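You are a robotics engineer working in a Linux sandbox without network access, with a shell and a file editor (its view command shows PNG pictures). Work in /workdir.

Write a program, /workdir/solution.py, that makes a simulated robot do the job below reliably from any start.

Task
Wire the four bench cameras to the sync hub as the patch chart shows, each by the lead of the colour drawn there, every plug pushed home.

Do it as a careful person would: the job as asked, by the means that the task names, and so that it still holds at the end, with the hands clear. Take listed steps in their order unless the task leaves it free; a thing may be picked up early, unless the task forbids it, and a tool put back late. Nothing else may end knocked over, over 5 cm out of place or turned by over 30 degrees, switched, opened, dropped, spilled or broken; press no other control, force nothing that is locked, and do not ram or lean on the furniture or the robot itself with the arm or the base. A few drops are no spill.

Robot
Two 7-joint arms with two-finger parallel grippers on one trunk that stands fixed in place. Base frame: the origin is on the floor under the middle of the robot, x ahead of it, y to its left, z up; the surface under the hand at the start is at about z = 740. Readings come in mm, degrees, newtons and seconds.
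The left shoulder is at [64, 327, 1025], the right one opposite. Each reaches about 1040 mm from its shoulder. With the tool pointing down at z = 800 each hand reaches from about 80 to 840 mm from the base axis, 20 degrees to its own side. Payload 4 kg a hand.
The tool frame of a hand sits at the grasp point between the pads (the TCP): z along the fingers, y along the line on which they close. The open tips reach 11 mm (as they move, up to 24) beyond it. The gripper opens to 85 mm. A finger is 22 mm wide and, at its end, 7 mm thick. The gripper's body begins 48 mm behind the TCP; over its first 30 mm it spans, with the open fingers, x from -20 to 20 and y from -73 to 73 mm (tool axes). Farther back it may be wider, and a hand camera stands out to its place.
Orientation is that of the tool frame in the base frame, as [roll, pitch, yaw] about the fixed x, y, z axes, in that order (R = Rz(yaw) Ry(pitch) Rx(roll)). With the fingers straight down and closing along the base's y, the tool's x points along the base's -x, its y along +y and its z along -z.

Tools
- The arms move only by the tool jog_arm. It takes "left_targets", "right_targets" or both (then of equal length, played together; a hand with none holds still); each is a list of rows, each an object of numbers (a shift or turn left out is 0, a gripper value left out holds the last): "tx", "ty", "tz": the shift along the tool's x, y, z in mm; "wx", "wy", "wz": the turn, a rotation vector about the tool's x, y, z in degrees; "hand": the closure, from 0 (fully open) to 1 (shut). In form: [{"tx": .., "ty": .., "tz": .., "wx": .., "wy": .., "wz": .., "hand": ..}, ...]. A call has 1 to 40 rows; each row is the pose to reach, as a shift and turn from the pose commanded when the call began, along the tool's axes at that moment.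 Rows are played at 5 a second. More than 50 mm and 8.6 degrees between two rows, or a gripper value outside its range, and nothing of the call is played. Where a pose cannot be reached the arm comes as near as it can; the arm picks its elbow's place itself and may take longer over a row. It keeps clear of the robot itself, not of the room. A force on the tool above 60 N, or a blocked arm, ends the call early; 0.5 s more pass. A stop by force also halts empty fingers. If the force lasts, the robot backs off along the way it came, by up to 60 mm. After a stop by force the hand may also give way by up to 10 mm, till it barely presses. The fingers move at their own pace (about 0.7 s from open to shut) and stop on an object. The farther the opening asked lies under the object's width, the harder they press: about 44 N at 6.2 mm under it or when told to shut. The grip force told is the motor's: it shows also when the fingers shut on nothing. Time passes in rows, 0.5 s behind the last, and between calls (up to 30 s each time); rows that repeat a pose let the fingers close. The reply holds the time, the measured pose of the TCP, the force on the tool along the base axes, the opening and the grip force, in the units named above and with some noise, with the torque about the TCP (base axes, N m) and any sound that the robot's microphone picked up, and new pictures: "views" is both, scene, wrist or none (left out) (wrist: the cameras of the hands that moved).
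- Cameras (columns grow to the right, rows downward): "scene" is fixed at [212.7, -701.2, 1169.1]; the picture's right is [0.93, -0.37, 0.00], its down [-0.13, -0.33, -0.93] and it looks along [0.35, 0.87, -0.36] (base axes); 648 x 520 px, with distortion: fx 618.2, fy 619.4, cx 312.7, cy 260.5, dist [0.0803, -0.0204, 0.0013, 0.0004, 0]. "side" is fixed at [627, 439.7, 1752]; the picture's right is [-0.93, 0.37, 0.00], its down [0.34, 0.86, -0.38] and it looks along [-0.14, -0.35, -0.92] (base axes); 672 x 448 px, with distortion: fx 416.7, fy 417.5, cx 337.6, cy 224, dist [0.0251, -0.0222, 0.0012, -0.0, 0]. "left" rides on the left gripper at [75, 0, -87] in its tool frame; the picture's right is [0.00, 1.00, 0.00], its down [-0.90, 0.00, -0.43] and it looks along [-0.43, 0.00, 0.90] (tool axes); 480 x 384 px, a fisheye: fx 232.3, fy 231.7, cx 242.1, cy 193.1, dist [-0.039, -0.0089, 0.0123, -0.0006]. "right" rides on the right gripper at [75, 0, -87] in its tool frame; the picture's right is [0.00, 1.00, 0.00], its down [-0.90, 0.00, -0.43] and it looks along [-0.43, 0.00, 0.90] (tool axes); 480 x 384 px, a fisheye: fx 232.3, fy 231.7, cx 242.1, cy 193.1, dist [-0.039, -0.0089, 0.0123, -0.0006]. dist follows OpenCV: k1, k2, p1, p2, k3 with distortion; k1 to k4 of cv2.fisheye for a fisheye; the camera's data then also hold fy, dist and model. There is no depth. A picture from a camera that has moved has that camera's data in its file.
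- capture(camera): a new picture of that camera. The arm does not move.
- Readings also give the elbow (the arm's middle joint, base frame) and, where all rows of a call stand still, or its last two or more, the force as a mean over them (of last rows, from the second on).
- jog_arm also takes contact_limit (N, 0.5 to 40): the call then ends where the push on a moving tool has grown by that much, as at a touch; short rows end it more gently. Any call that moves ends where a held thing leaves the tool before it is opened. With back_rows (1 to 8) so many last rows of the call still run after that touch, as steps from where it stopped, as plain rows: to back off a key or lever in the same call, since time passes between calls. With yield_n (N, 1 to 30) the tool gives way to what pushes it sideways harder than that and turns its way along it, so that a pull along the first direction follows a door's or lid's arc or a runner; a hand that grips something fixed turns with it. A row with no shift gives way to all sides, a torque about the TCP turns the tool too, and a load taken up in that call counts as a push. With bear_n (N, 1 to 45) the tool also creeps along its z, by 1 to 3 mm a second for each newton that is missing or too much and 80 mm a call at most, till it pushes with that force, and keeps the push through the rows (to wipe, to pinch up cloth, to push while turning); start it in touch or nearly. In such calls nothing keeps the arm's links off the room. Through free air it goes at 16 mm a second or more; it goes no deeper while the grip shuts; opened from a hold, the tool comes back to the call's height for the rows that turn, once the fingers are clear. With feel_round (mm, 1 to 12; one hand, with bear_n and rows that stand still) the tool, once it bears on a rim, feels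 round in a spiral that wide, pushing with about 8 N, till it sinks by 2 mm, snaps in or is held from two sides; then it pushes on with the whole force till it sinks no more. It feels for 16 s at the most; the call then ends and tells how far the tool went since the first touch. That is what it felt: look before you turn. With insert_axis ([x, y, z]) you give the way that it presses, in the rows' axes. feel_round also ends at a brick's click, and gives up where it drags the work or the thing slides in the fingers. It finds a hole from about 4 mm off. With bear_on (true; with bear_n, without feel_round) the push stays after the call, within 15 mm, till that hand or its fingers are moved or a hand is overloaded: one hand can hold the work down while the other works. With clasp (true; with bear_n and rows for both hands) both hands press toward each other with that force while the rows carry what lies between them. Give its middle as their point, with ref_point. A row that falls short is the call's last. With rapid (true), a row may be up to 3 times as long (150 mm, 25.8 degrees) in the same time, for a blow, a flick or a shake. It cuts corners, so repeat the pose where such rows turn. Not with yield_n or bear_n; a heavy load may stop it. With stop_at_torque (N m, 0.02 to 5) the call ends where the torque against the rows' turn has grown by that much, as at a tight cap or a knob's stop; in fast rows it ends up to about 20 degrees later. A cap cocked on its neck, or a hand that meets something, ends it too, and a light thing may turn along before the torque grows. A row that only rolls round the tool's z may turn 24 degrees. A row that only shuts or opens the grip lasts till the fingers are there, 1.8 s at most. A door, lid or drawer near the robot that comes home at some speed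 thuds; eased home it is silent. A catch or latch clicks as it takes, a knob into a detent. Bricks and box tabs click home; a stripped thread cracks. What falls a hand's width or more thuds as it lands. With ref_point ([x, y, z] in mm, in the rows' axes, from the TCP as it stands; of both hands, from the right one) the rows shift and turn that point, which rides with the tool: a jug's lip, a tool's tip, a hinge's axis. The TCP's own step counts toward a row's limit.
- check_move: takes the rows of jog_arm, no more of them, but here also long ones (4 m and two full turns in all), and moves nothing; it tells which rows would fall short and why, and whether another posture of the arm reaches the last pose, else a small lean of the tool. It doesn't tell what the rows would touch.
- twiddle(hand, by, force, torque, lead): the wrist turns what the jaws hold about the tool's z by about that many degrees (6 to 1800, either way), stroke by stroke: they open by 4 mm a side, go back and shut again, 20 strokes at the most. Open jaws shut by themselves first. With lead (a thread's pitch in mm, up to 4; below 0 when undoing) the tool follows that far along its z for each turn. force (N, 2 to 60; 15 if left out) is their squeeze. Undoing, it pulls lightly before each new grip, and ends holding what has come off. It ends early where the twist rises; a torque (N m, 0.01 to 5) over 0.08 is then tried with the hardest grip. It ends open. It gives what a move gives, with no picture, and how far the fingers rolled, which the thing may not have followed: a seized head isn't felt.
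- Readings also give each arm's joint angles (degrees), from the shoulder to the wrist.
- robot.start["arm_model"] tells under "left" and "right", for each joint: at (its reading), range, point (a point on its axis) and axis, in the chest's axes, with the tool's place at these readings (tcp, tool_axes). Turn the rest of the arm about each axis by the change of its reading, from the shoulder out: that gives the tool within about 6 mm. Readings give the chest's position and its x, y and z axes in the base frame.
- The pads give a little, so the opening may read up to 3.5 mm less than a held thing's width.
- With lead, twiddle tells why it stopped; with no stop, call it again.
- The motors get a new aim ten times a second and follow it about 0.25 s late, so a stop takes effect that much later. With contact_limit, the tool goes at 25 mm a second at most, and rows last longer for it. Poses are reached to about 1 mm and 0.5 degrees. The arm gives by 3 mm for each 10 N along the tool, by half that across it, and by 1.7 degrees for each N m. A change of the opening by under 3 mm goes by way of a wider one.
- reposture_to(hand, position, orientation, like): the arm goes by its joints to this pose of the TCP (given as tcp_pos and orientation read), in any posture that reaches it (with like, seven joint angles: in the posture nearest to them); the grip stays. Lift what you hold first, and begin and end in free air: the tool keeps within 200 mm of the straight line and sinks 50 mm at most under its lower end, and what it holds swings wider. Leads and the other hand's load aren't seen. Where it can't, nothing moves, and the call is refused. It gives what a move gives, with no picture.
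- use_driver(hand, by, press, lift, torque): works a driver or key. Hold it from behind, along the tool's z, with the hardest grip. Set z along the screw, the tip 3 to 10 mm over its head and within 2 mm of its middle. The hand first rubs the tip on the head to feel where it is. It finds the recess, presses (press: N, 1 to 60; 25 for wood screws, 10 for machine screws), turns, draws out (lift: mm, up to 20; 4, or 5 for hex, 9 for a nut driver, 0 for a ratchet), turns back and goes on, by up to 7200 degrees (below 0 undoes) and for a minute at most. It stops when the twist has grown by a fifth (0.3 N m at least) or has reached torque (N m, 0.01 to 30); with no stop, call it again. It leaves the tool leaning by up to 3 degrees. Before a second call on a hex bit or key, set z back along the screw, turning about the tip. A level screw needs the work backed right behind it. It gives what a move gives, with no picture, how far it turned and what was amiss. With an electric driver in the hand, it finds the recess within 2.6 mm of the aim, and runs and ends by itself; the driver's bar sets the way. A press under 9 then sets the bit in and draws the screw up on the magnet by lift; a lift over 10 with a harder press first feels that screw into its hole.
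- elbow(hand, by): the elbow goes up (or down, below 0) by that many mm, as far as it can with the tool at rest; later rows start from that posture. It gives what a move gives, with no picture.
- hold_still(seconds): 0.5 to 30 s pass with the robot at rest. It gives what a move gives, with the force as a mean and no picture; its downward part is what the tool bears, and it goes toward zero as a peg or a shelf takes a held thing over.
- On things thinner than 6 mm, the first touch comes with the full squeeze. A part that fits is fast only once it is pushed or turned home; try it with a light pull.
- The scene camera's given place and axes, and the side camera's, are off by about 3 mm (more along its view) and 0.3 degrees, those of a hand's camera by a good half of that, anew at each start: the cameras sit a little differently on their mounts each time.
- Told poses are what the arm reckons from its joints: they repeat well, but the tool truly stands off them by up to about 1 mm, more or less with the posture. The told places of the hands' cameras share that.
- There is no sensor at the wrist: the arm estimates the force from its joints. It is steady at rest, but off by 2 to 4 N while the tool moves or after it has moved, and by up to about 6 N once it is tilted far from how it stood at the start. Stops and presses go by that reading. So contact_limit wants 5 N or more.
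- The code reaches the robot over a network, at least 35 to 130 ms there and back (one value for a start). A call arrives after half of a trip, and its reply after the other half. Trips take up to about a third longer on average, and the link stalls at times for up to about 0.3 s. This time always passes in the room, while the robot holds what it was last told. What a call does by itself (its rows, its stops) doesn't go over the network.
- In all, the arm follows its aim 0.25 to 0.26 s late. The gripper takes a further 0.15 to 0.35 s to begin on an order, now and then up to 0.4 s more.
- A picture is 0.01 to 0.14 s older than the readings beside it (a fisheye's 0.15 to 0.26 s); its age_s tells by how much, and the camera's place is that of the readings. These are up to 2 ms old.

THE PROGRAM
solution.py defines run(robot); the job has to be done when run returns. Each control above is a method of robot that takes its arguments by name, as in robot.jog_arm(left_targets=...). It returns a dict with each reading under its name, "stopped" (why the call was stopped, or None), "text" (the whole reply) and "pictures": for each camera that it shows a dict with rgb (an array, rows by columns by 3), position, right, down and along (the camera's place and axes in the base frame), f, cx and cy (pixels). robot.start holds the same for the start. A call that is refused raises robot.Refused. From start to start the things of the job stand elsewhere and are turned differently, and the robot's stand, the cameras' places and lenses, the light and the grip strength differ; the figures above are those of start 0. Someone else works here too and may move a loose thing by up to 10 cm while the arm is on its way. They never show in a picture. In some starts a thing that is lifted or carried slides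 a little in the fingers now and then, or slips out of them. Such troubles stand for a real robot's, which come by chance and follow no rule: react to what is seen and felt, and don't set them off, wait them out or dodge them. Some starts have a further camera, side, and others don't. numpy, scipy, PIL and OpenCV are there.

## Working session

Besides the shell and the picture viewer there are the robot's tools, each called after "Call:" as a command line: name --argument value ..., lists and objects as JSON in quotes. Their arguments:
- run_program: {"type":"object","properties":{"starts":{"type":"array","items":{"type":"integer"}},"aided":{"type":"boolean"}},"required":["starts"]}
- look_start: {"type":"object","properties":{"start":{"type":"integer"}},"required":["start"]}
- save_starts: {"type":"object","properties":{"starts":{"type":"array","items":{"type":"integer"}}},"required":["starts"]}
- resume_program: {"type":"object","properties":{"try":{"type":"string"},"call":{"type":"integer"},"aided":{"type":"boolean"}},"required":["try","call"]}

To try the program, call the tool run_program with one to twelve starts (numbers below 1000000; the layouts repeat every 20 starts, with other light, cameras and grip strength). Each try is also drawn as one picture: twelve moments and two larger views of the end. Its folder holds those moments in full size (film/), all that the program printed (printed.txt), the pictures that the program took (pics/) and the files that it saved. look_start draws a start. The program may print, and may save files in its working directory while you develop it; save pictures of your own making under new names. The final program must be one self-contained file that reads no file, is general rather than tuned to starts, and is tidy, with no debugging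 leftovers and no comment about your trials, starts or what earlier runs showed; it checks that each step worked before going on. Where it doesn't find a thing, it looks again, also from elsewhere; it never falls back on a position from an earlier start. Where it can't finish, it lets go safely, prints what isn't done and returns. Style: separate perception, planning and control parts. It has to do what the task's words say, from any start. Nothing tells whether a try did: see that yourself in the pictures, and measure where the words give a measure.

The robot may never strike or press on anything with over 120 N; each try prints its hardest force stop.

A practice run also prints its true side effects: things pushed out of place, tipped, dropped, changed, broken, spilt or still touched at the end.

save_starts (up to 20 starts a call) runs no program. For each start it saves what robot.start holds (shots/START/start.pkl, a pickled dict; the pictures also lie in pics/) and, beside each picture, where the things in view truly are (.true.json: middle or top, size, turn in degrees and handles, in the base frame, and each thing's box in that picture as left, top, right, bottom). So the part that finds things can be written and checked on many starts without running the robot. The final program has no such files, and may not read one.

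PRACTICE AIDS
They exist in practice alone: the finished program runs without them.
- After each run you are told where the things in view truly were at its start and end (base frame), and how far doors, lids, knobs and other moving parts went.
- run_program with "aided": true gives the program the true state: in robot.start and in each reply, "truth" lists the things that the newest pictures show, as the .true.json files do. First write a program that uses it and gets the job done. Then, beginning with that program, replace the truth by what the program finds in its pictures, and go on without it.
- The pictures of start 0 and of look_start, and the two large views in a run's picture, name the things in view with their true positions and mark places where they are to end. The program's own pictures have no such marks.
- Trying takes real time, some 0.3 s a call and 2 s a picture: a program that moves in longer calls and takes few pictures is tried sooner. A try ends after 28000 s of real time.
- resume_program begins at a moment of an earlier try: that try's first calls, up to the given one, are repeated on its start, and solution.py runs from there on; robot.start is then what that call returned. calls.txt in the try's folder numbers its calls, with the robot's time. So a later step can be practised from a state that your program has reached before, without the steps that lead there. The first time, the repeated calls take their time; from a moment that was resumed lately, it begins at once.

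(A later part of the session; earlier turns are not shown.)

View /workdir/view/side0.png

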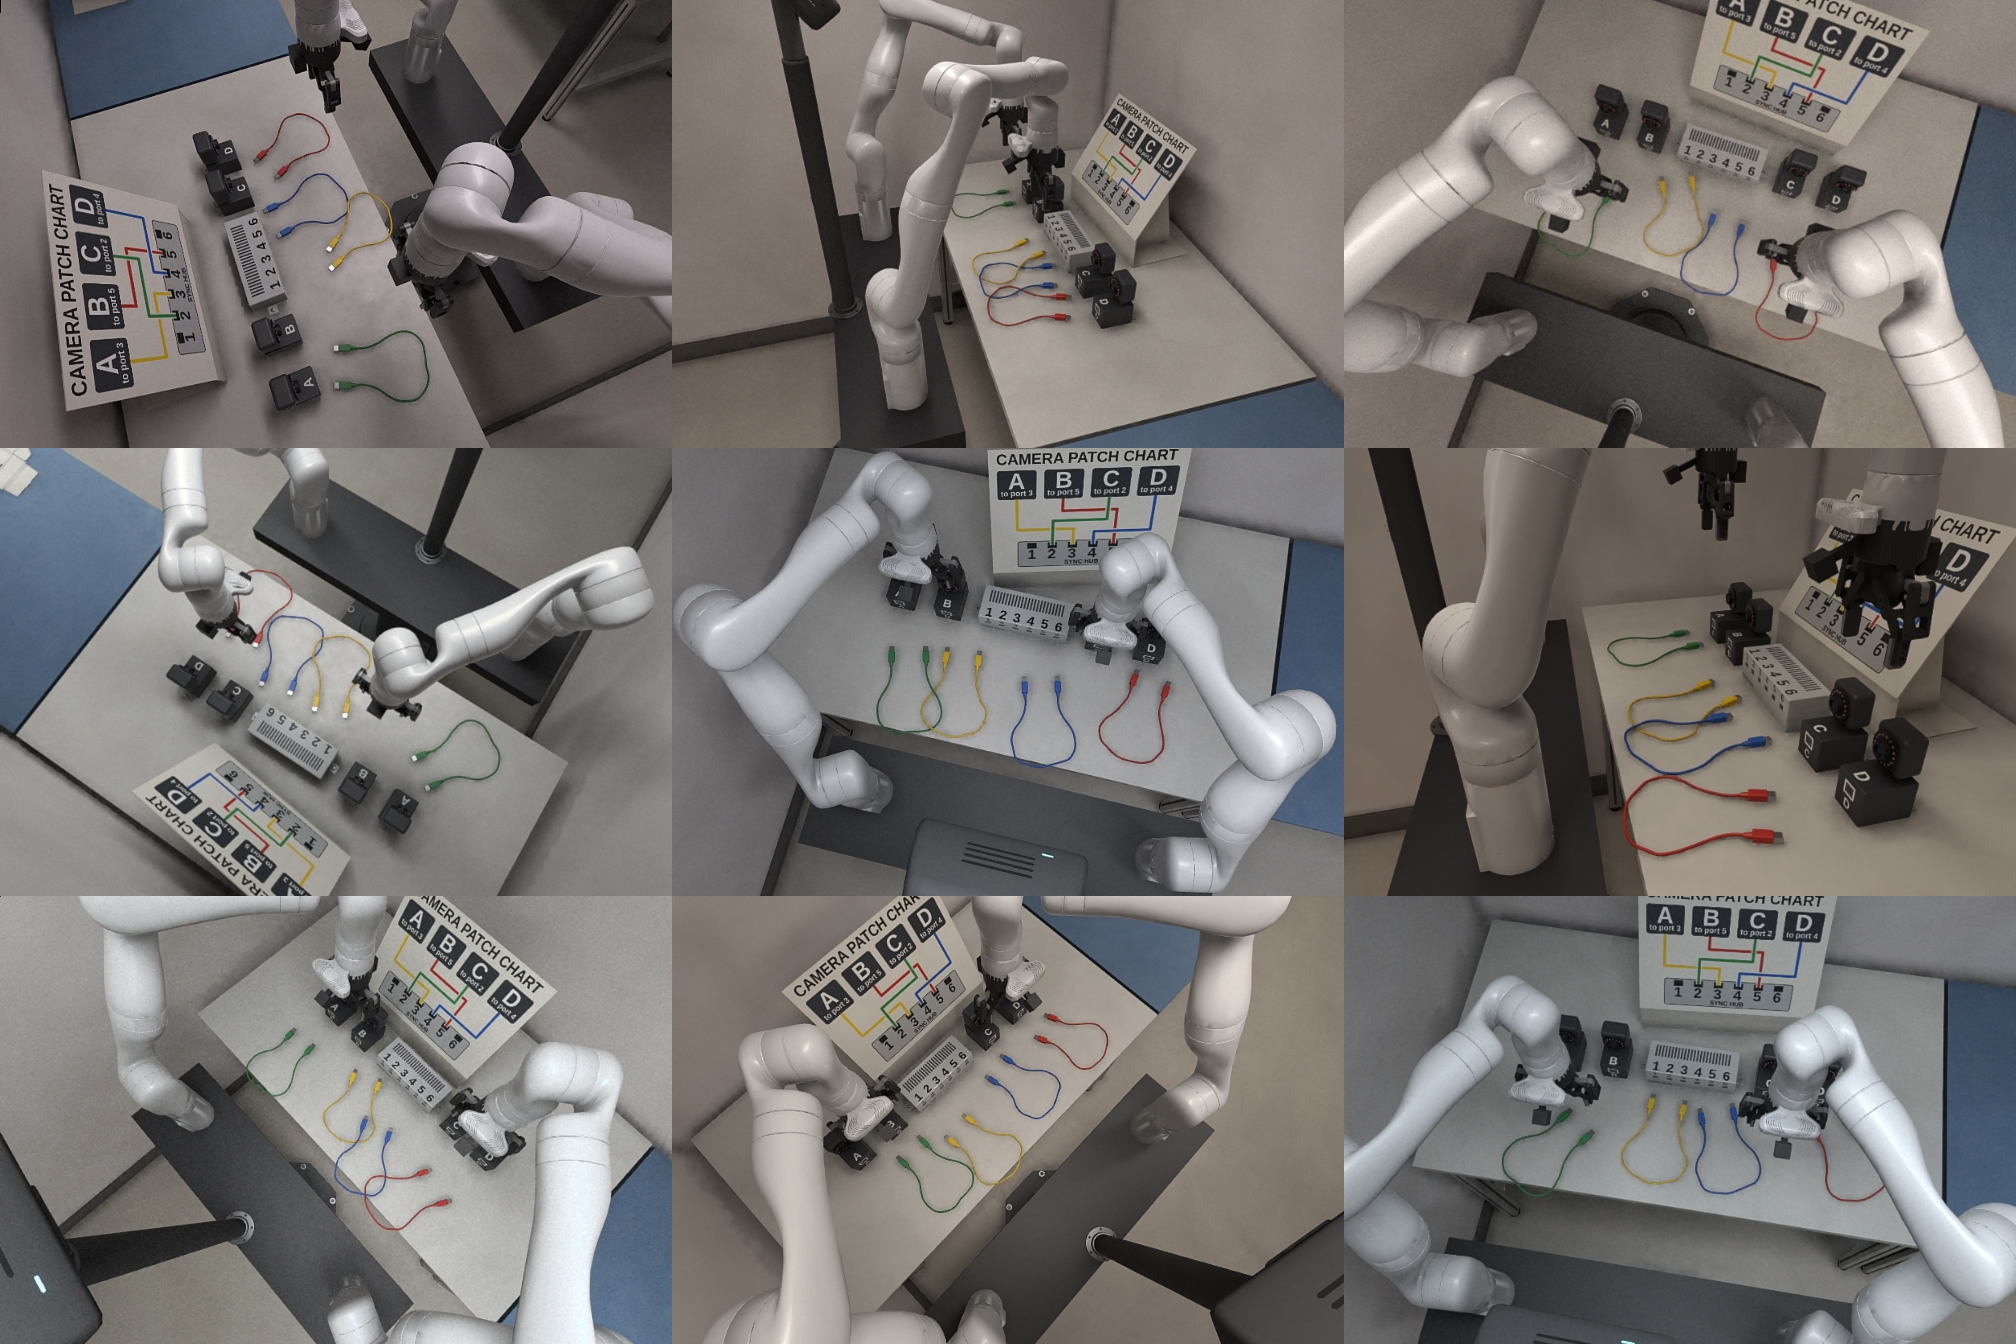

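```bash
cd /workdir; cat > dev/geo.py <<'E'
import numpy as np, cv2
from scipy.spatial.transform import Rotation as Rot
def unit(v):
    v=np.asarray(v,float); return v/np.linalg.norm(v,axis=-1,keepdims=True)
class Cam:
    def __init__(s,p):
        s.rgb=p.get('rgb'); s.pos=np.array(p['position'],float)
        R=np.array([p['right'],p['down'],p['along']],float)
        u,_,vt=np.linalg.svd(R); s.R=u@vt
        s.fx=p['f']; s.fy=p.get('fy',p['f']); s.cx=p['cx']; s.cy=p['cy']
        s.d=np.array(p.get('dist',[0]*5),float); s.fish=p.get('model')=='fisheye'
    def project(s,P):
        q=(np.asarray(P,float)-s.pos)@s.R.T
        x,y,z=q[...,0],q[...,1],q[...,2]
        if s.fish:
            r=np.hypot(x,y)+1e-12; t=np.arctan2(r,z); t2=t*t; k=s.d
            td=t*(1+t2*(k[0]+t2*(k[1]+t2*(k[2]+t2*k[3]))))
            a,b=x/r*td,y/r*td
        else:
            x=x/z;y=y/z;r2=x*x+y*y;k1,k2,p1,p2,k3=s.d
            g=1+r2*(k1+r2*(k2+r2*k3))
            a=x*g+2*p1*x*y+p2*(r2+2*x*x); b=y*g+p1*(r2+2*y*y)+2*p2*x*y
        return np.stack([a*s.fx+s.cx,b*s.fy+s.cy],-1)
    def rays(s,uv):
        uv=np.asarray(uv,float); a=(uv[...,0]-s.cx)/s.fx; b=(uv[...,1]-s.cy)/s.fy
        if s.fish:
            td=np.hypot(a,b)+1e-12; t=td.copy(); k=s.d
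            for _ in range(8):
                t2=t*t; t=td/(1+t2*(k[0]+t2*(k[1]+t2*(k[2]+t2*k[3]))))
            q=np.stack([a/td*np.sin(t),b/td*np.sin(t),np.cos(t)],-1)
        else:
            x,y=a.copy(),b.copy();k1,k2,p1,p2,k3=s.d
            for _ in range(8):
                r2=x*x+y*y; g=1+r2*(k1+r2*(k2+r2*k3))
                x,y=(a-2*p1*x*y-p2*(r2+2*x*x))/g,(b-p1*(r2+2*y*y)-2*p2*x*y)/g
            q=unit(np.stack([x,y,np.ones_like(x)],-1))
        return q@s.R
    def onz(s,uv,z):
        d=s.rays(uv); return s.pos+d*((z-s.pos[2])/d[...,2])[...,None]
    def sample(s,P,interp=cv2.INTER_CUBIC):
        uv=s.project(P).astype(np.float32)
        return cv2.remap(s.rgb,uv[...,0],uv[...,1],interp)
def tri(cams,uvs):
    A=np.zeros((3,3));b=np.zeros(3)
    for c,uv in zip(cams,uvs):
        d=c.rays(np.array(uv,float));M=np.eye(3)-np.outer(d,d);A+=M;b+=M@c.pos
    return np.linalg.solve(A,b)
E
python3 - <<'E'
import sys;sys.path.insert(0,'dev')
from geo import *
import pickle,json,glob
s=pickle.load(open('shots/0/start.pkl','rb'))
C={k:Cam(p) for k,p in s['pictures'].items()}
print(C['scene'].onz(np.array([[365,295],[445,338],[452,356],[478,378],[510,402],[546,432],[340,266],[316,240]]),740).round())
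for f in glob.glob('shots/*/pics/*.true.json'):
    for t in json.load(open(f))['things']:
        if 'chart' in t['name']: print(f,t)
E
```

```text
[[ 649.  150.  740.]
 [ 690.  -29.  740.]
 [ 670.  -76.  740.]
 [ 669. -136.  740.]
 [ 672. -194.  740.]
 [ 671. -255.  740.]
 [ 665.  287.  740.]
 [ 679.  442.  740.]]
shots/3/pics/000_side.true.json {'name': 'patch chart', 'centre': [829.0, 27.0, 918.0], 'size': [420.0, 193.0, 355.0], 'yaw': -96.0, 'tilt': 0, 'foot_top_z': [740.0, 1095.0], 'box': [130, 295, 350, 450]}
shots/3/pics/000_scene.true.json {'name': 'patch chart', 'centre': [829.0, 27.0, 918.0], 'size': [420.0, 193.0, 355.0], 'yaw': -96.0, 'tilt': 0, 'foot_top_z': [740.0, 1095.0], 'box': [376, -11, 571, 253]}
shots/3/pics/000_right.true.json {'name': 'patch chart', 'centre': [829.0, 27.0, 918.0], 'size': [420.0, 193.0, 355.0], 'yaw': -96.0, 'tilt': 0, 'foot_top_z': [740.0, 1095.0], 'box': [257, 230, 469, 429]}
shots/3/pics/000_left.true.json {'name': 'patch chart', 'centre': [829.0, 27.0, 918.0], 'size': [420.0, 193.0, 355.0], 'yaw': -96.0, 'tilt': 0, 'foot_top_z': [740.0, 1095.0], 'box': [50, 239, 310, 422]}
shots/5/pics/000_side.true.json {'name': 'patch chart', 'centre': [747.0, -43.0, 918.0], 'size': [420.0, 193.0, 355.0], 'yaw': -88.0, 'tilt': 0, 'foot_top_z': [740.0, 1095.0], 'box': [432, 40, 677, 291]}
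shots/5/pics/000_scene.true.json {'name': 'patch chart', 'centre': [747.0, -43.0, 918.0], 'size': [420.0, 193.0, 355.0], 'yaw': -88.0, 'tilt': 0, 'foot_top_z': [740.0, 1095.0], 'box': [228, 36, 382, 200]}
shots/5/pics/000_right.true.json {'name': 'patch chart', 'centre': [747.0, -43.0, 918.0], 'size': [420.0, 193.0, 355.0], 'yaw': -88.0, 'tilt': 0, 'foot_top_z': [740.0, 1095.0], 'box': [275, 205, 495, 427]}
shots/5/pics/000_left.true.json {'name': 'patch chart', 'centre': [747.0, -43.0, 918.0], 'size': [420.0, 193.0, 355.0], 'yaw': -88.0, 'tilt': 0, 'foot_top_z': [740.0, 1095.0], 'box': [55, 220, 300, 409]}
shots/6/pics/000_side.true.json {'name': 'patch chart', 'centre': [775.0, 73.0, 918.0], 'size': [420.0, 193.0, 355.0], 'yaw': -90.0, 'tilt': 0, 'foot_top_z': [740.0, 1095.0], 'box': [360, -4, 557, 193]}
shots/6/pics/000_scene.true.json {'name': 'patch chart', 'centre': [775.0, 73.0, 918.0], 'size': [420.0, 193.0, 355.0], 'yaw': -90.0, 'tilt': 0, 'foot_top_z': [740.0, 1095.0], 'box': [402, 39, 652, 326]}
shots/6/pics/000_right.true.json {'name': 'patch chart', 'centre': [775.0, 73.0, 918.0], 'size': [420.0, 193.0, 355.0], 'yaw': -90.0, 'tilt': 0, 'foot_top_z': [740.0, 1095.0], 'box': [263, 208, 495, 419]}
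shots/6/pics/000_left.true.json {'name': 'patch chart', 'centre': [775.0, 73.0, 918.0], 'size': [420.0, 193.0, 355.0], 'yaw': -90.0, 'tilt': 0, 'foot_top_z': [740.0, 1095.0], 'box': [61, 213, 332, 409]}
shots/14/pics/000_side.true.json {'name': 'patch chart', 'centre': [776.0, 27.0, 918.0], 'size': [420.0, 193.0, 355.0], 'yaw': -95.0, 'tilt': 0, 'foot_top_z': [740.0, 1095.0], 'box': [142, -2, 329, 159]}
shots/14/pics/000_scene.true.json {'name': 'patch chart', 'centre': [776.0, 27.0, 918.0], 'size': [420.0, 193.0, 355.0], 'yaw': -95.0, 'tilt': 0, 'foot_top_z': [740.0, 1095.0], 'box': [374, 57, 605, 301]}
shots/14/pics/000_right.true.json {'name': 'patch chart', 'centre': [776.0, 27.0, 918.0], 'size': [420.0, 193.0, 355.0], 'yaw': -95.0, 'tilt': 0, 'foot_top_z': [740.0, 1095.0], 'box': [290, 210, 495, 426]}
shots/14/pics/000_left.true.json {'name': 'patch chart', 'centre': [776.0, 27.0, 918.0], 'size': [420.0, 193.0, 355.0], 'yaw': -95.0, 'tilt': 0, 'foot_top_z': [740.0, 1095.0], 'box': [36, 207, 308, 415]}
shots/7/pics/000_side.true.json {'name': 'patch chart', 'centre': [783.0, -93.0, 918.0], 'size': [420.0, 193.0, 355.0], 'yaw': -90.0, 'tilt': 0, 'foot_top_z': [740.0, 1095.0], 'box': [110, -4, 312, 188]}
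shots/7/pics/000_scene.true.json {'name': 'patch chart', 'centre': [783.0, -93.0, 918.0], 'size': [420.0, 193.0, 355.0], 'yaw': -90.0, 'tilt': 0, 'foot_top_z': [740.0, 1095.0], 'box': [451, 53, 653, 374]}
shots/7/pics/000_right.true.json {'name': 'patch chart', 'centre': [783.0, -93.0, 918.0], 'size': [420.0, 193.0, 355.0], 'yaw': -90.0, 'tilt': 0, 'foot_top_z': [740.0, 1095.0], 'box': [168, 217, 428, 413]}
shots/7/pics/000_left.true.json {'name': 'patch chart', 'centre': [783.0, -93.0, 918.0], 'size': [420.0, 193.0, 355.0], 'yaw': -90.0, 'tilt': 0, 'foot_top_z': [740.0, 1095.0], 'box': [-11, 207, 230, 427]}
shots/15/pics/000_side.true.json {'name': 'patch chart', 'centre': [804.0, 16.0, 918.0], 'size': [420.0, 193.0, 355.0], 'yaw': -88.0, 'tilt': 0, 'foot_top_z': [740.0, 1095.0], 'box': [317, -4, 521, 163]}
shots/15/pics/000_scene.true.json {'name': 'patch chart', 'centre': [804.0, 16.0, 918.0], 'size': [420.0, 193.0, 355.0], 'yaw': -88.0, 'tilt': 0, 'foot_top_z': [740.0, 1095.0], 'box': [421, 50, 653, 351]}
shots/15/pics/000_right.true.json {'name': 'patch chart', 'centre': [804.0, 16.0, 918.0], 'size': [420.0, 193.0, 355.0], 'yaw': -88.0, 'tilt': 0, 'foot_top_z': [740.0, 1095.0], 'box': [239, 234, 431, 408]}
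shots/15/pics/000_left.true.json {'name': 'patch chart', 'centre': [804.0, 16.0, 918.0], 'size': [420.0, 193.0, 355.0], 'yaw': -88.0, 'tilt': 0, 'foot_top_z': [740.0, 1095.0], 'box': [47, 235, 290, 420]}
shots/16/pics/000_side.true.json {'name': 'patch chart', 'centre': [776.0, -172.0, 918.0], 'size': [420.0, 193.0, 355.0], 'yaw': -79.0, 'tilt': 0, 'foot_top_z': [740.0, 1095.0], 'box': [115, -4, 298, 206]}
shots/16/pics/000_scene.true.json {'name': 'patch chart', 'centre': [776.0, -172.0, 918.0], 'size': [420.0, 193.0, 355.0], 'yaw': -79.0, 'tilt': 0, 'foot_top_z': [740.0, 1095.0], 'box': [375, 53, 651, 347]}
shots/16/pics/000_right.true.json {'name': 'patch chart', 'centre': [776.0, -172.0, 918.0], 'size': [420.0, 193.0, 355.0], 'yaw': -79.0, 'tilt': 0, 'foot_top_z': [740.0, 1095.0], 'box': [247, 208, 495, 427]}
shots/16/pics/000_left.true.json {'name': 'patch chart', 'centre': [776.0, -172.0, 918.0], 'size': [420.0, 193.0, 355.0], 'yaw': -79.0, 'tilt': 0, 'foot_top_z': [740.0, 1095.0], 'box': [43, 184, 276, 410]}
shots/4/pics/000_side.true.json {'name': 'patch chart', 'centre': [763.0, -2.0, 918.0], 'size': [420.0, 193.0, 355.0], 'yaw': -75.0, 'tilt': 0, 'foot_top_z': [740.0, 1095.0], 'box': [315, -1, 520, 140]}
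shots/4/pics/000_scene.true.json {'name': 'patch chart', 'centre': [763.0, -2.0, 918.0], 'size': [420.0, 193.0, 355.0], 'yaw': -75.0, 'tilt': 0, 'foot_top_z': [740.0, 1095.0], 'box': [323, 13, 652, 366]}
shots/4/pics/000_right.true.json {'name': 'patch chart', 'centre': [763.0, -2.0, 918.0], 'size': [420.0, 193.0, 355.0], 'yaw': -75.0, 'tilt': 0, 'foot_top_z': [740.0, 1095.0], 'box': [166, 223, 432, 415]}
shots/4/pics/000_left.true.json {'name': 'patch chart', 'centre': [763.0, -2.0, 918.0], 'size': [420.0, 193.0, 355.0], 'yaw': -75.0, 'tilt': 0, 'foot_top_z': [740.0, 1095.0], 'box': [24, 201, 231, 412]}
shots/1/pics/000_side.true.json {'name': 'patch chart', 'centre': [827.0, 162.0, 918.0], 'size': [420.0, 193.0, 355.0], 'yaw': -86.0, 'tilt': 0, 'foot_top_z': [740.0, 1095.0], 'box': [399, 93, 526, 268]}
shots/1/pics/000_scene.true.json {'name': 'patch chart', 'centre': [827.0, 162.0, 918.0], 'size': [420.0, 193.0, 355.0], 'yaw': -86.0, 'tilt': 0, 'foot_top_z': [740.0, 1095.0], 'box': [329, 12, 612, 311]}
shots/1/pics/000_right.true.json {'name': 'patch chart', 'centre': [827.0, 162.0, 918.0], 'size': [420.0, 193.0, 355.0], 'yaw': -86.0, 'tilt': 0, 'foot_top_z': [740.0, 1095.0], 'box': [246, 240, 438, 419]}
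shots/1/pics/000_left.true.json {'name': 'patch chart', 'centre': [827.0, 162.0, 918.0], 'size': [420.0, 193.0, 355.0], 'yaw': -86.0, 'tilt': 0, 'foot_top_z': [740.0, 1095.0], 'box': [55, 244, 309, 413]}
```

```bash
cd /workdir; cat > dev/ctl0.py <<'E'
import numpy as np, time
from scipy.spatial.transform import Rotation as Rot
def toolR(yaw,tilt):
    t=np.radians(tilt)
    R=np.array([[-np.cos(t),0,np.sin(t)],[0,1,0],[-np.sin(t),0,-np.cos(t)]])
    return Rot.from_euler('z',yaw,degrees=True).as_matrix()@R
class Arm:
    def __init__(s,robot,side):
        s.robot=robot;s.side=side;s.last=robot.start
        s.p=np.array(robot.start[side+'_tcp_pos']);s.R=Rot.from_euler('xyz',robot.start[side+'_orientation'],degrees=True).as_matrix()
    def meas(s):
        return np.array(s.last[s.side+'_tcp_pos']),Rot.from_euler('xyz',s.last[s.side+'_orientation'],degrees=True).as_matrix()
    def go(s,p,R=None,hand=None,step=40,hold=0,**kw):
        R=s.R if R is None else R
        d=s.R.T@(np.array(p,float)-s.p); w=Rot.from_matrix(s.R.T@R).as_rotvec(degrees=True)
        n=int(max(1,np.ceil(np.linalg.norm(d)/step),np.ceil(np.linalg.norm(w)/8)))
        rows=[]
        for i in list(range(1,n+1))+[n]*hold:
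            r=dict(zip(('tx','ty','tz','wx','wy','wz'),map(float,np.r_[d,w]*i/n)))
            if hand is not None:r['hand']=hand
            rows.append(r)
        s.last=s.robot.jog_arm(**{s.side+'_targets':rows},**kw)
        s.p=np.array(p,float);s.R=R
        m,mR=s.meas()
        print(s.side,'t',s.last['t'],'want',np.round(s.p,1),'err',np.round(m-s.p,2),np.round(Rot.from_matrix(mR@R.T).as_rotvec(degrees=True),2),'F',s.last[s.side+'_contact_force'],'w',s.last[s.side+'_width'],s.last[s.side+'_grasp_force'],s.last['stopped'],s.last[s.side+'_joint angles'])
        if s.last['stopped']: s.p,s.R=m,mR; print(s.last['text'])
        return s.last
    def cam_at(s,c,yaw,tilt,**kw):
        R=toolR(yaw,tilt); s.go(np.array(c)-R@[75,0,-87],R,**kw)
        r=s.robot.capture(camera=s.side); return r
E
cat dev/ctl0.py > solution.py; cat >> solution.py <<'E'
def run(robot):
    L=Arm(robot,'left');R=Arm(robot,'right')
    r=R.cam_at([480,-40,1000],13,45); print(r['text'], r.keys())
    R.cam_at([500,20,1050],13,55)
    R.cam_at([500,20,950],13,20)
    R.cam_at([520,25,860],13,25)
    R.cam_at([540,30,810],13,25)
    R.cam_at([530,70,810],13,25)
    R.cam_at([530,-10,810],13,25)
    R.cam_at([530,-106,830],0,25)
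    R.cam_at([545,-106,810],0,25)
    R.cam_at([530,-170,830],0,25)
    R.cam_at([540,-225,810],0,25)
    R.cam_at([500,-180,900],0,0)
    R.cam_at([500,-180,850],28,0)
    R.cam_at([500,-170,1000],0,0)
    L.cam_at([500,370,950],0,20)
    L.cam_at([520,370,850],0,25)
    L.cam_at([540,310,810],0,25)
    L.cam_at([550,440,810],0,25)
    L.cam_at([520,380,850],-21,0)
    robot.capture(camera='scene')
    L.cam_at([500,370,950],0,20)
E
```

```text
(no output)
```

Call:
run_program --starts '[0]'

```text
start 0: the program ran to its end; ended at 32 s after 41 calls; force stops 0; side effects: none; picture: runs/002_start0/film.png
truly, at the start (base frame, mm): yellow patch lead middle [402.0, 71.0, 744.0]; yellow plug middle [516.0, 150.0, 746.0], turned -67.0 degrees; yellow plug middle [506.0, 99.0, 747.0], turned -55.0 degrees; red patch lead middle [470.0, -242.0, 743.0]; red plug middle [560.0, -149.0, 746.0], turned -62.0 degrees; red plug middle [598.0, -219.0, 746.0], turned -62.0 degrees; green patch lead middle [475.0, 428.0, 743.0]; green plug middle [604.0, 422.0, 746.0], turned -111.0 degrees; green plug middle [576.0, 347.0, 746.0], turned -111.0 degrees; blue patch lead middle [493.0, -32.0, 743.0]; blue plug middle [610.0, 23.0, 746.0], turned -79.0 degrees; blue plug middle [620.0, -56.0, 746.0], turned -83.0 degrees
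truly, at the end (base frame, mm): yellow patch lead middle [402.0, 71.0, 744.0]; yellow plug middle [516.0, 150.0, 746.0], turned -67.0 degrees; yellow plug middle [506.0, 99.0, 747.0], turned -55.0 degrees; red patch lead middle [470.0, -242.0, 743.0]; red plug middle [560.0, -149.0, 746.0], turned -62.0 degrees; red plug middle [598.0, -219.0, 746.0], turned -62.0 degrees; green patch lead middle [471.0, 427.0, 743.0]; green plug middle [600.0, 415.0, 746.0], turned -115.0 degrees; green plug middle [567.0, 342.0, 746.0], turned -114.0 degrees; blue patch lead middle [495.0, -31.0, 743.0]; blue plug middle [610.0, 17.0, 746.0], turned -86.0 degrees; blue plug middle [624.0, -52.0, 746.0], turned -83.0 degrees; patch chart middle [935.0, 103.0, 918.0], turned -92.0 degrees
, 3.9] w 86.5 4.0 None [32.9, 56.5, -10.5, 77.4, 41.2, 29.8, 122.3]
right t 9.3 want [632.1  93.6 762.8] err [-0.26  0.34 -0.25] [-0.11  0.08  0.06] F [0.8, 0.2, -0.2] w 85.2 0.0 None [35.8, 58.7, -11.3, 72.5, 40.7, 32.8, 121.6]
right t 10.4 want [632.1  13.6 762.8] err [-0.26  0.34  0.15] [ 0.11 -0.08  0.24] F [-0.5, 0.0, 1.0] w 85.2 0.1 None [30.3, 53.4, -8.4, 85.4, 42.2, 23.0, 122.8]
right t 12.0 want [ 634.7 -106.   782.8] err [0.06 0.3  0.45] [ 0.18 -0.1   0.08] F [-0.3, -0.5, 0.5] w 85.2 0.1 None [24.9, 46.8, -2.7, 95.9, 42.1, 19.1, 115.8]
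right t 13.6 want [ 649.7 -106.   762.8] err [-0.34  1.    0.75] [ 0.  -0.1  0.1] F [-0.2, -1.2, 0.8] w 85.2 0.1 None [24.5, 50.0, -2.4, 93.2, 42.6, 18.5, 115.8]
right t 15.4 want [ 634.7 -170.   782.8] err [-0.24  1.2  -0.15] [ 0.  -0.1  0.1] F [-0.2, -0.5, 1.2] w 85.2 0.0 None [18.0, 44.8, -2.7, 101.2, 45.1, 14.2, 118.5]
right t 16.6 want [ 644.7 -225.   762.8] err [ 0.46  0.4  -0.45] [ 0.  -0.1  0.1] F [0.6, -0.2, -0.9] w 85.2 0.1 None [11.6, 46.8, -1.9, 102.6, 48.2, 9.0, 121.1]
right t 18.2 want [ 575. -180.  813.] err [ 0.3  1.4 -0.2] [ 0.1 -0.1  0.2] F [0.1, 0.3, -1.8] w 85.2 0.1 None [0.2, 48.5, -28.5, 84.5, 26.2, 53.6, 144.0]
right t 20.4 want [ 566.2 -144.8  763. ] err [0.38 0.79 0.5 ] [-0.05  0.09 -0.1 ] F [0.5, 0.6, -0.3] w 85.2 0.0 None [1.8, 54.9, -33.0, 85.2, 35.2, 50.6, 161.5]
right t 22.0 want [ 575. -170.  913.] err [0.3 0.4 1.1] [ 0.   0.1 -0.1] F [-0.2, -0.6, -1.3] w 85.2 0.0 None [-0.5, 41.8, -32.7, 77.0, 22.9, 67.8, 145.7]
left t 24.0 want [600.2 370.  893.9] err [-0.43  0.    0.3 ] [ 0.09  0.2  -0.27] F [0.7, -0.8, -0.4] w 85.2 0.0 None [128.4, -59.4, 95.3, 104.5, 77.2, 65.6, 126.7]
left t 25.3 want [624.7 370.  802.8] err [-0.44  0.2   0.45] [ 0.   0.3 -0.1] F [-1.9, -0.5, -0.4] w 85.2 0.1 None [131.2, -67.6, 105.3, 109.5, 96.7, 56.5, 114.5]
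left t 26.7 want [644.7 310.  762.8] err [ 0.16 -0.6  -0.05] [ 0.  -0.2  0.1] F [-0.8, 1.0, -1.8] w 85.2 0.1 None [141.2, -72.0, 109.4, 106.8, 103.7, 57.6, 105.1]
left t 28.2 want [654.7 440.  762.8] err [ -0.34 -38.6   -1.55] [-1.54  0.13 -2.92] F [-0.5, -43.3, -4.6] w 85.6 0.6 None [129.1, -73.5, 108.7, 103.0, 97.8, 51.0, 125.1]
left t 29.9 want [590.  353.1 763. ] err [-0.32 -0.02  0.2 ] [ 0.02 -0.22  0.  ] F [-0.2, -0.6, -1.4] w 85.2 0.0 None [140.8, -72.9, 106.9, 90.2, 72.4, 73.6, 155.0]
left t 31.8 want [600.2 370.  893.9] err [-0.13  0.   -0.1 ] [-0.09  0.1   0.37] F [-1.5, -1.2, -1.3] w 85.2 0.0 None [128.7, -56.8, 98.5, 104.6, 75.1, 62.1, 127.1]
```

```bash
cd /workdir; ls runs/002_start0 runs/002_start0/pics; cat runs/002_start0/printed.txt | cut -c1-220; head -c 1500 runs/002_start0/calls.txt
cat > dev/m.py <<'E'
import sys,cv2,numpy as np,os
# usage: m.py out cols scale rot files...
out,cols,sc,rot=sys.argv[1],int(sys.argv[2]),float(sys.argv[3]),int(sys.argv[4]);fs=sys.argv[5:]
ims=[]
for f in fs:
    im=cv2.imread(f)
    if rot and ('left' in f or 'right' in f): im=im[::-1,::-1]
    im=cv2.resize(im,None,fx=sc,fy=sc,interpolation=cv2.INTER_CUBIC if sc>1 else cv2.INTER_AREA)
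    if ims: im=cv2.resize(im,ims[0].shape[1::-1])
    cv2.putText(im,os.path.basename(f)[:-4],(4,14),0,0.5,(0,255,255),1)
    ims.append(im)
while len(ims)%cols: ims.append(ims[0]*0)
cv2.imwrite(out,np.vstack([np.hstack(ims[i:i+cols]) for i in range(0,len(ims),cols)]))
E
P=runs/002_start0/pics; python3 dev/m.py view/a.png 3 1.35 1 $(ls $P/*_right.png | sed -n 2,10p); python3 dev/m.py view/b.png 3 1.35 1 $(ls $P/*_right.png | sed -n 11,15p) $(ls $P/*_left.png | sed -n 2,5p)
```

```text
runs/002_start0:
calls.txt
film
film.png
pics
printed.txt
solution.py

runs/002_start0/pics:
000_left.json
000_left.png
000_right.json
000_right.png
000_scene.json
000_scene.png
000_side.json
000_side.png
002_right.json
002_right.png
004_right.json
004_right.png
007_right.json
007_right.png
009_right.json
009_right.png
011_right.json
011_right.png
013_right.json
013_right.png
015_right.json
015_right.png
018_right.json
018_right.png
020_right.json
020_right.png
022_right.json
022_right.png
025_right.json
025_right.png
027_right.json
027_right.png
029_right.json
029_right.png
032_right.json
032_right.png
034_left.json
034_left.png
036_left.json
036_left.png
038_left.json
038_left.png
041_left.json
041_left.png
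043_left.json
043_left.png
044_scene.json
044_scene.png
046_left.json
046_left.png
right t 2.2 want [591.6 -14.2 991.5] err [-0.32 -0.17 -0.01] [-0.05 -0.11  0.03] F [1.3, -0.8, 1.2] w 85.2 0.1 None [47.2, 24.0, 10.2, 105.5, 57.4, 17.0, 102.8]
taken dict_keys(['stopped', 'text', 'taken', 'pictures'])
right t 3.8 want [ 611.4   45.7 1061.5] err [ 0.04  0.69 -0.34] [ 0.06  0.01 -0.22] F [1.4, -1.1, 1.6] w 85.2 0.0 None [58.0, 24.9, 16.6, 98.0, 66.3, 21.6, 91.1]
right t 5.6 want [597.7  42.5 893.9] err [-0.56  0.65 -0.3 ] [0.16 0.14 0.07] F [-0.3, -0.1, -0.1] w 85.2 0.0 None [27.8, 44.0, -20.2, 76.2, 31.7, 47.4, 133.6]
right t 7.0 want [622.1  48.6 812.8] err [-0.46  0.94 -0.15] [-0.18 -0.04 -0.08] F [-0.1, -0.3, -0.8] w 85.2 0.1 None [32.0, 50.4, -12.4, 80.8, 39.7, 32.3, 124.0]
right t 8.1 want [642.1  53.6 762.8] err [-4.86  1.04  1.35] [-0.58  0.07 -0.55] F [-9.1, -3.2, 3.9] w 86.5 4.0 None [32.9, 56.5, -10.5, 77.4, 41.2, 29.8, 122.3]
right t 9.3 want [632.1  93.6 762.8] err [-0.26  0.34 -0.25] [-0.11  0.08  0.06] F [0.8, 0.2, -0.2] w 85.2 0.0 None [35.8, 58.7, -11.3, 72.5, 40.7, 32.8, 121.6]
right t 10.4 want [632.1  13.6 762.8] err [-0.26  0.34  0.15] [ 0.11 -0.08  0.24] F [-0.5, 0.0, 1.0] w 85.2 0.1 None [30.3, 53.4, -8.4, 85.4, 42.2, 23.0, 122.8]
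right t 12.0 want [ 634.7 -106.   782.8] err [0.06 0.3  0.45] [ 0.18 -0.1   0.08] F [-0.3, -0.5, 0.5] w 85.2 0.1 None [24.9, 46.8, -2.7, 95.9, 42.1, 19.1, 115.8]
right t 13.6 want [ 649.7 -106.   762.8] err [-0.34  1.    0.75] [ 0.  -0.1  0.1] F [-0.2, -1.2, 0.8] w 85.2 0.1 None [24.5, 50.0, -2.4, 93.2, 42.6, 18.5, 115.8]
right t 15.4 want [ 634.7 -170.   782.8] err [-0.24  1.2  -0.15] [ 0.  -0.1  0.1] F [-0.2, -0.5, 1.2] w 85.2 0.0 None [18.0, 44.8, -2.7, 101.2, 45.1, 14.2, 118.5]
right t 16.6 want [ 644.7 -225.   762.8] err [ 0.46  0.4  -0.45] [ 0.  -0.1  0.1] F [0.6, -0.2, -0.9] w 85.2 0.1 None [11.6, 46.8, -1.9, 102.6, 48.2, 9.0, 121.1]
right t 18.2 want [ 575. -180.  813.] err [ 0.3  1.4 -0.2] [ 0.1 -0.1  0.2] F [0.1, 0.3, -1.8] w 85.2 0.1 None [0.2, 48.5, -28.5, 84.5, 26.2, 53.6, 144.0]
right t 20.4 want [ 566.2 -144.8  763. ] err [0.38 0.79 0.5 ] [-0.05  0.09 -0.1 ] F [0.5, 0.6, -0.3] w 85.2 0.0 None [1.8, 54.9, -33.0, 85.2, 35.2, 50.6, 161.5]
right t 22.0 want [ 575. -170.  913.] err [0.3 0.4 1.1] [ 0.   0.1 -0.1] F [-0.2, -0.6, -1.3] w 85.2 0.0 None [-0.5, 41.8, -32.7, 77.0, 22.9, 67.8, 145.7]
left t 24.0 want [600.2 370.  893.9] err [-0.43  0.    0.3 ] [ 0.09  0.2  -0.27] F [0.7, -0.8, -0.4] w 85.2 0.0 None [128.4, -59.4, 95.3, 104.5, 77.2, 65.6, 126.7]
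left t 25.3 want [624.7 370.  802.8] err [-0.44  0.2   0.45] [ 0.   0.3 -0.1] F [-1.9, -0.5, -0.4] w 85.2 0.1 None [131.2, -67.6, 105.3, 109.5, 96.7, 56.5, 114.5]
left t 26.7 want [644.7 310.  762.8] err [ 0.16 -0.6  -0.05] [ 0.  -0.2  0.1] F [-0.8, 1.0, -1.8] w 85.2 0.1 None [141.2, -72.0, 109.4, 106.8, 103.7, 57.6, 105.1]
left t 28.2 want [654.7 440.  762.8] err [ -0.34 -38.6   -1.55] [-1.54  0.13 -2.92] F [-0.5, -43.3, -4.6] w 85.6 0.6 None [129.1, -73.5, 108.7, 103.0, 97.8, 51.0, 125.1]
left t 29.9 want [590.  353.1 763. ] err [-0.32 -0.02  0.2 ] [ 0.02 -0.22  0.  ] F [-0.2, -0.6, -1.4] w 85.2 0.0 None [140.8, -72.9, 106.9, 90.2, 72.4, 73.6, 155.0]
left t 31.8 want [600.2 370.  893.9] err [-0.13  0.   -0.1 ] [-0.09  0.1   0.37] F [-1.5, -1.2, -1.3] w 85.2 0.0 None [128.7, -56.8, 98.5, 104.6, 75.1, 62.1, 127.1]
1 2.2 s jog_arm
2 2.3 s capture
3 3.8 s jog_arm
4 3.8 s capture
5 5.6 s jog_arm
6 5.7 s capture
7 7.0 s jog_arm
8 7.1 s capture
9 8.1 s jog_arm
10 8.2 s capture
11 9.3 s jog_arm
12 9.4 s capture
13 10.4 s jog_arm
14 10.6 s capture
15 12.0 s jog_arm
16 12.1 s capture
17 13.6 s jog_arm
18 13.7 s capture
19 15.4 s jog_arm
20 15.5 s capture
21 16.6 s jog_arm
22 16.7 s capture
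23 18.2 s jog_arm
24 18.2 s capture
25 20.4 s jog_arm
26 20.5 s capture
27 22.0 s jog_arm
28 22.1 s capture
29 24.0 s jog_arm
30 24.1 s capture
31 25.3 s jog_arm
32 25.4 s capture
33 26.7 s jog_arm
34 26.8 s capture
35 28.2 s jog_arm
36 28.3 s capture
37 29.9 s jog_arm
38 29.9 s capture
39 30.2 s capture
40 31.8 s jog_arm
41 31.9 s capture
```

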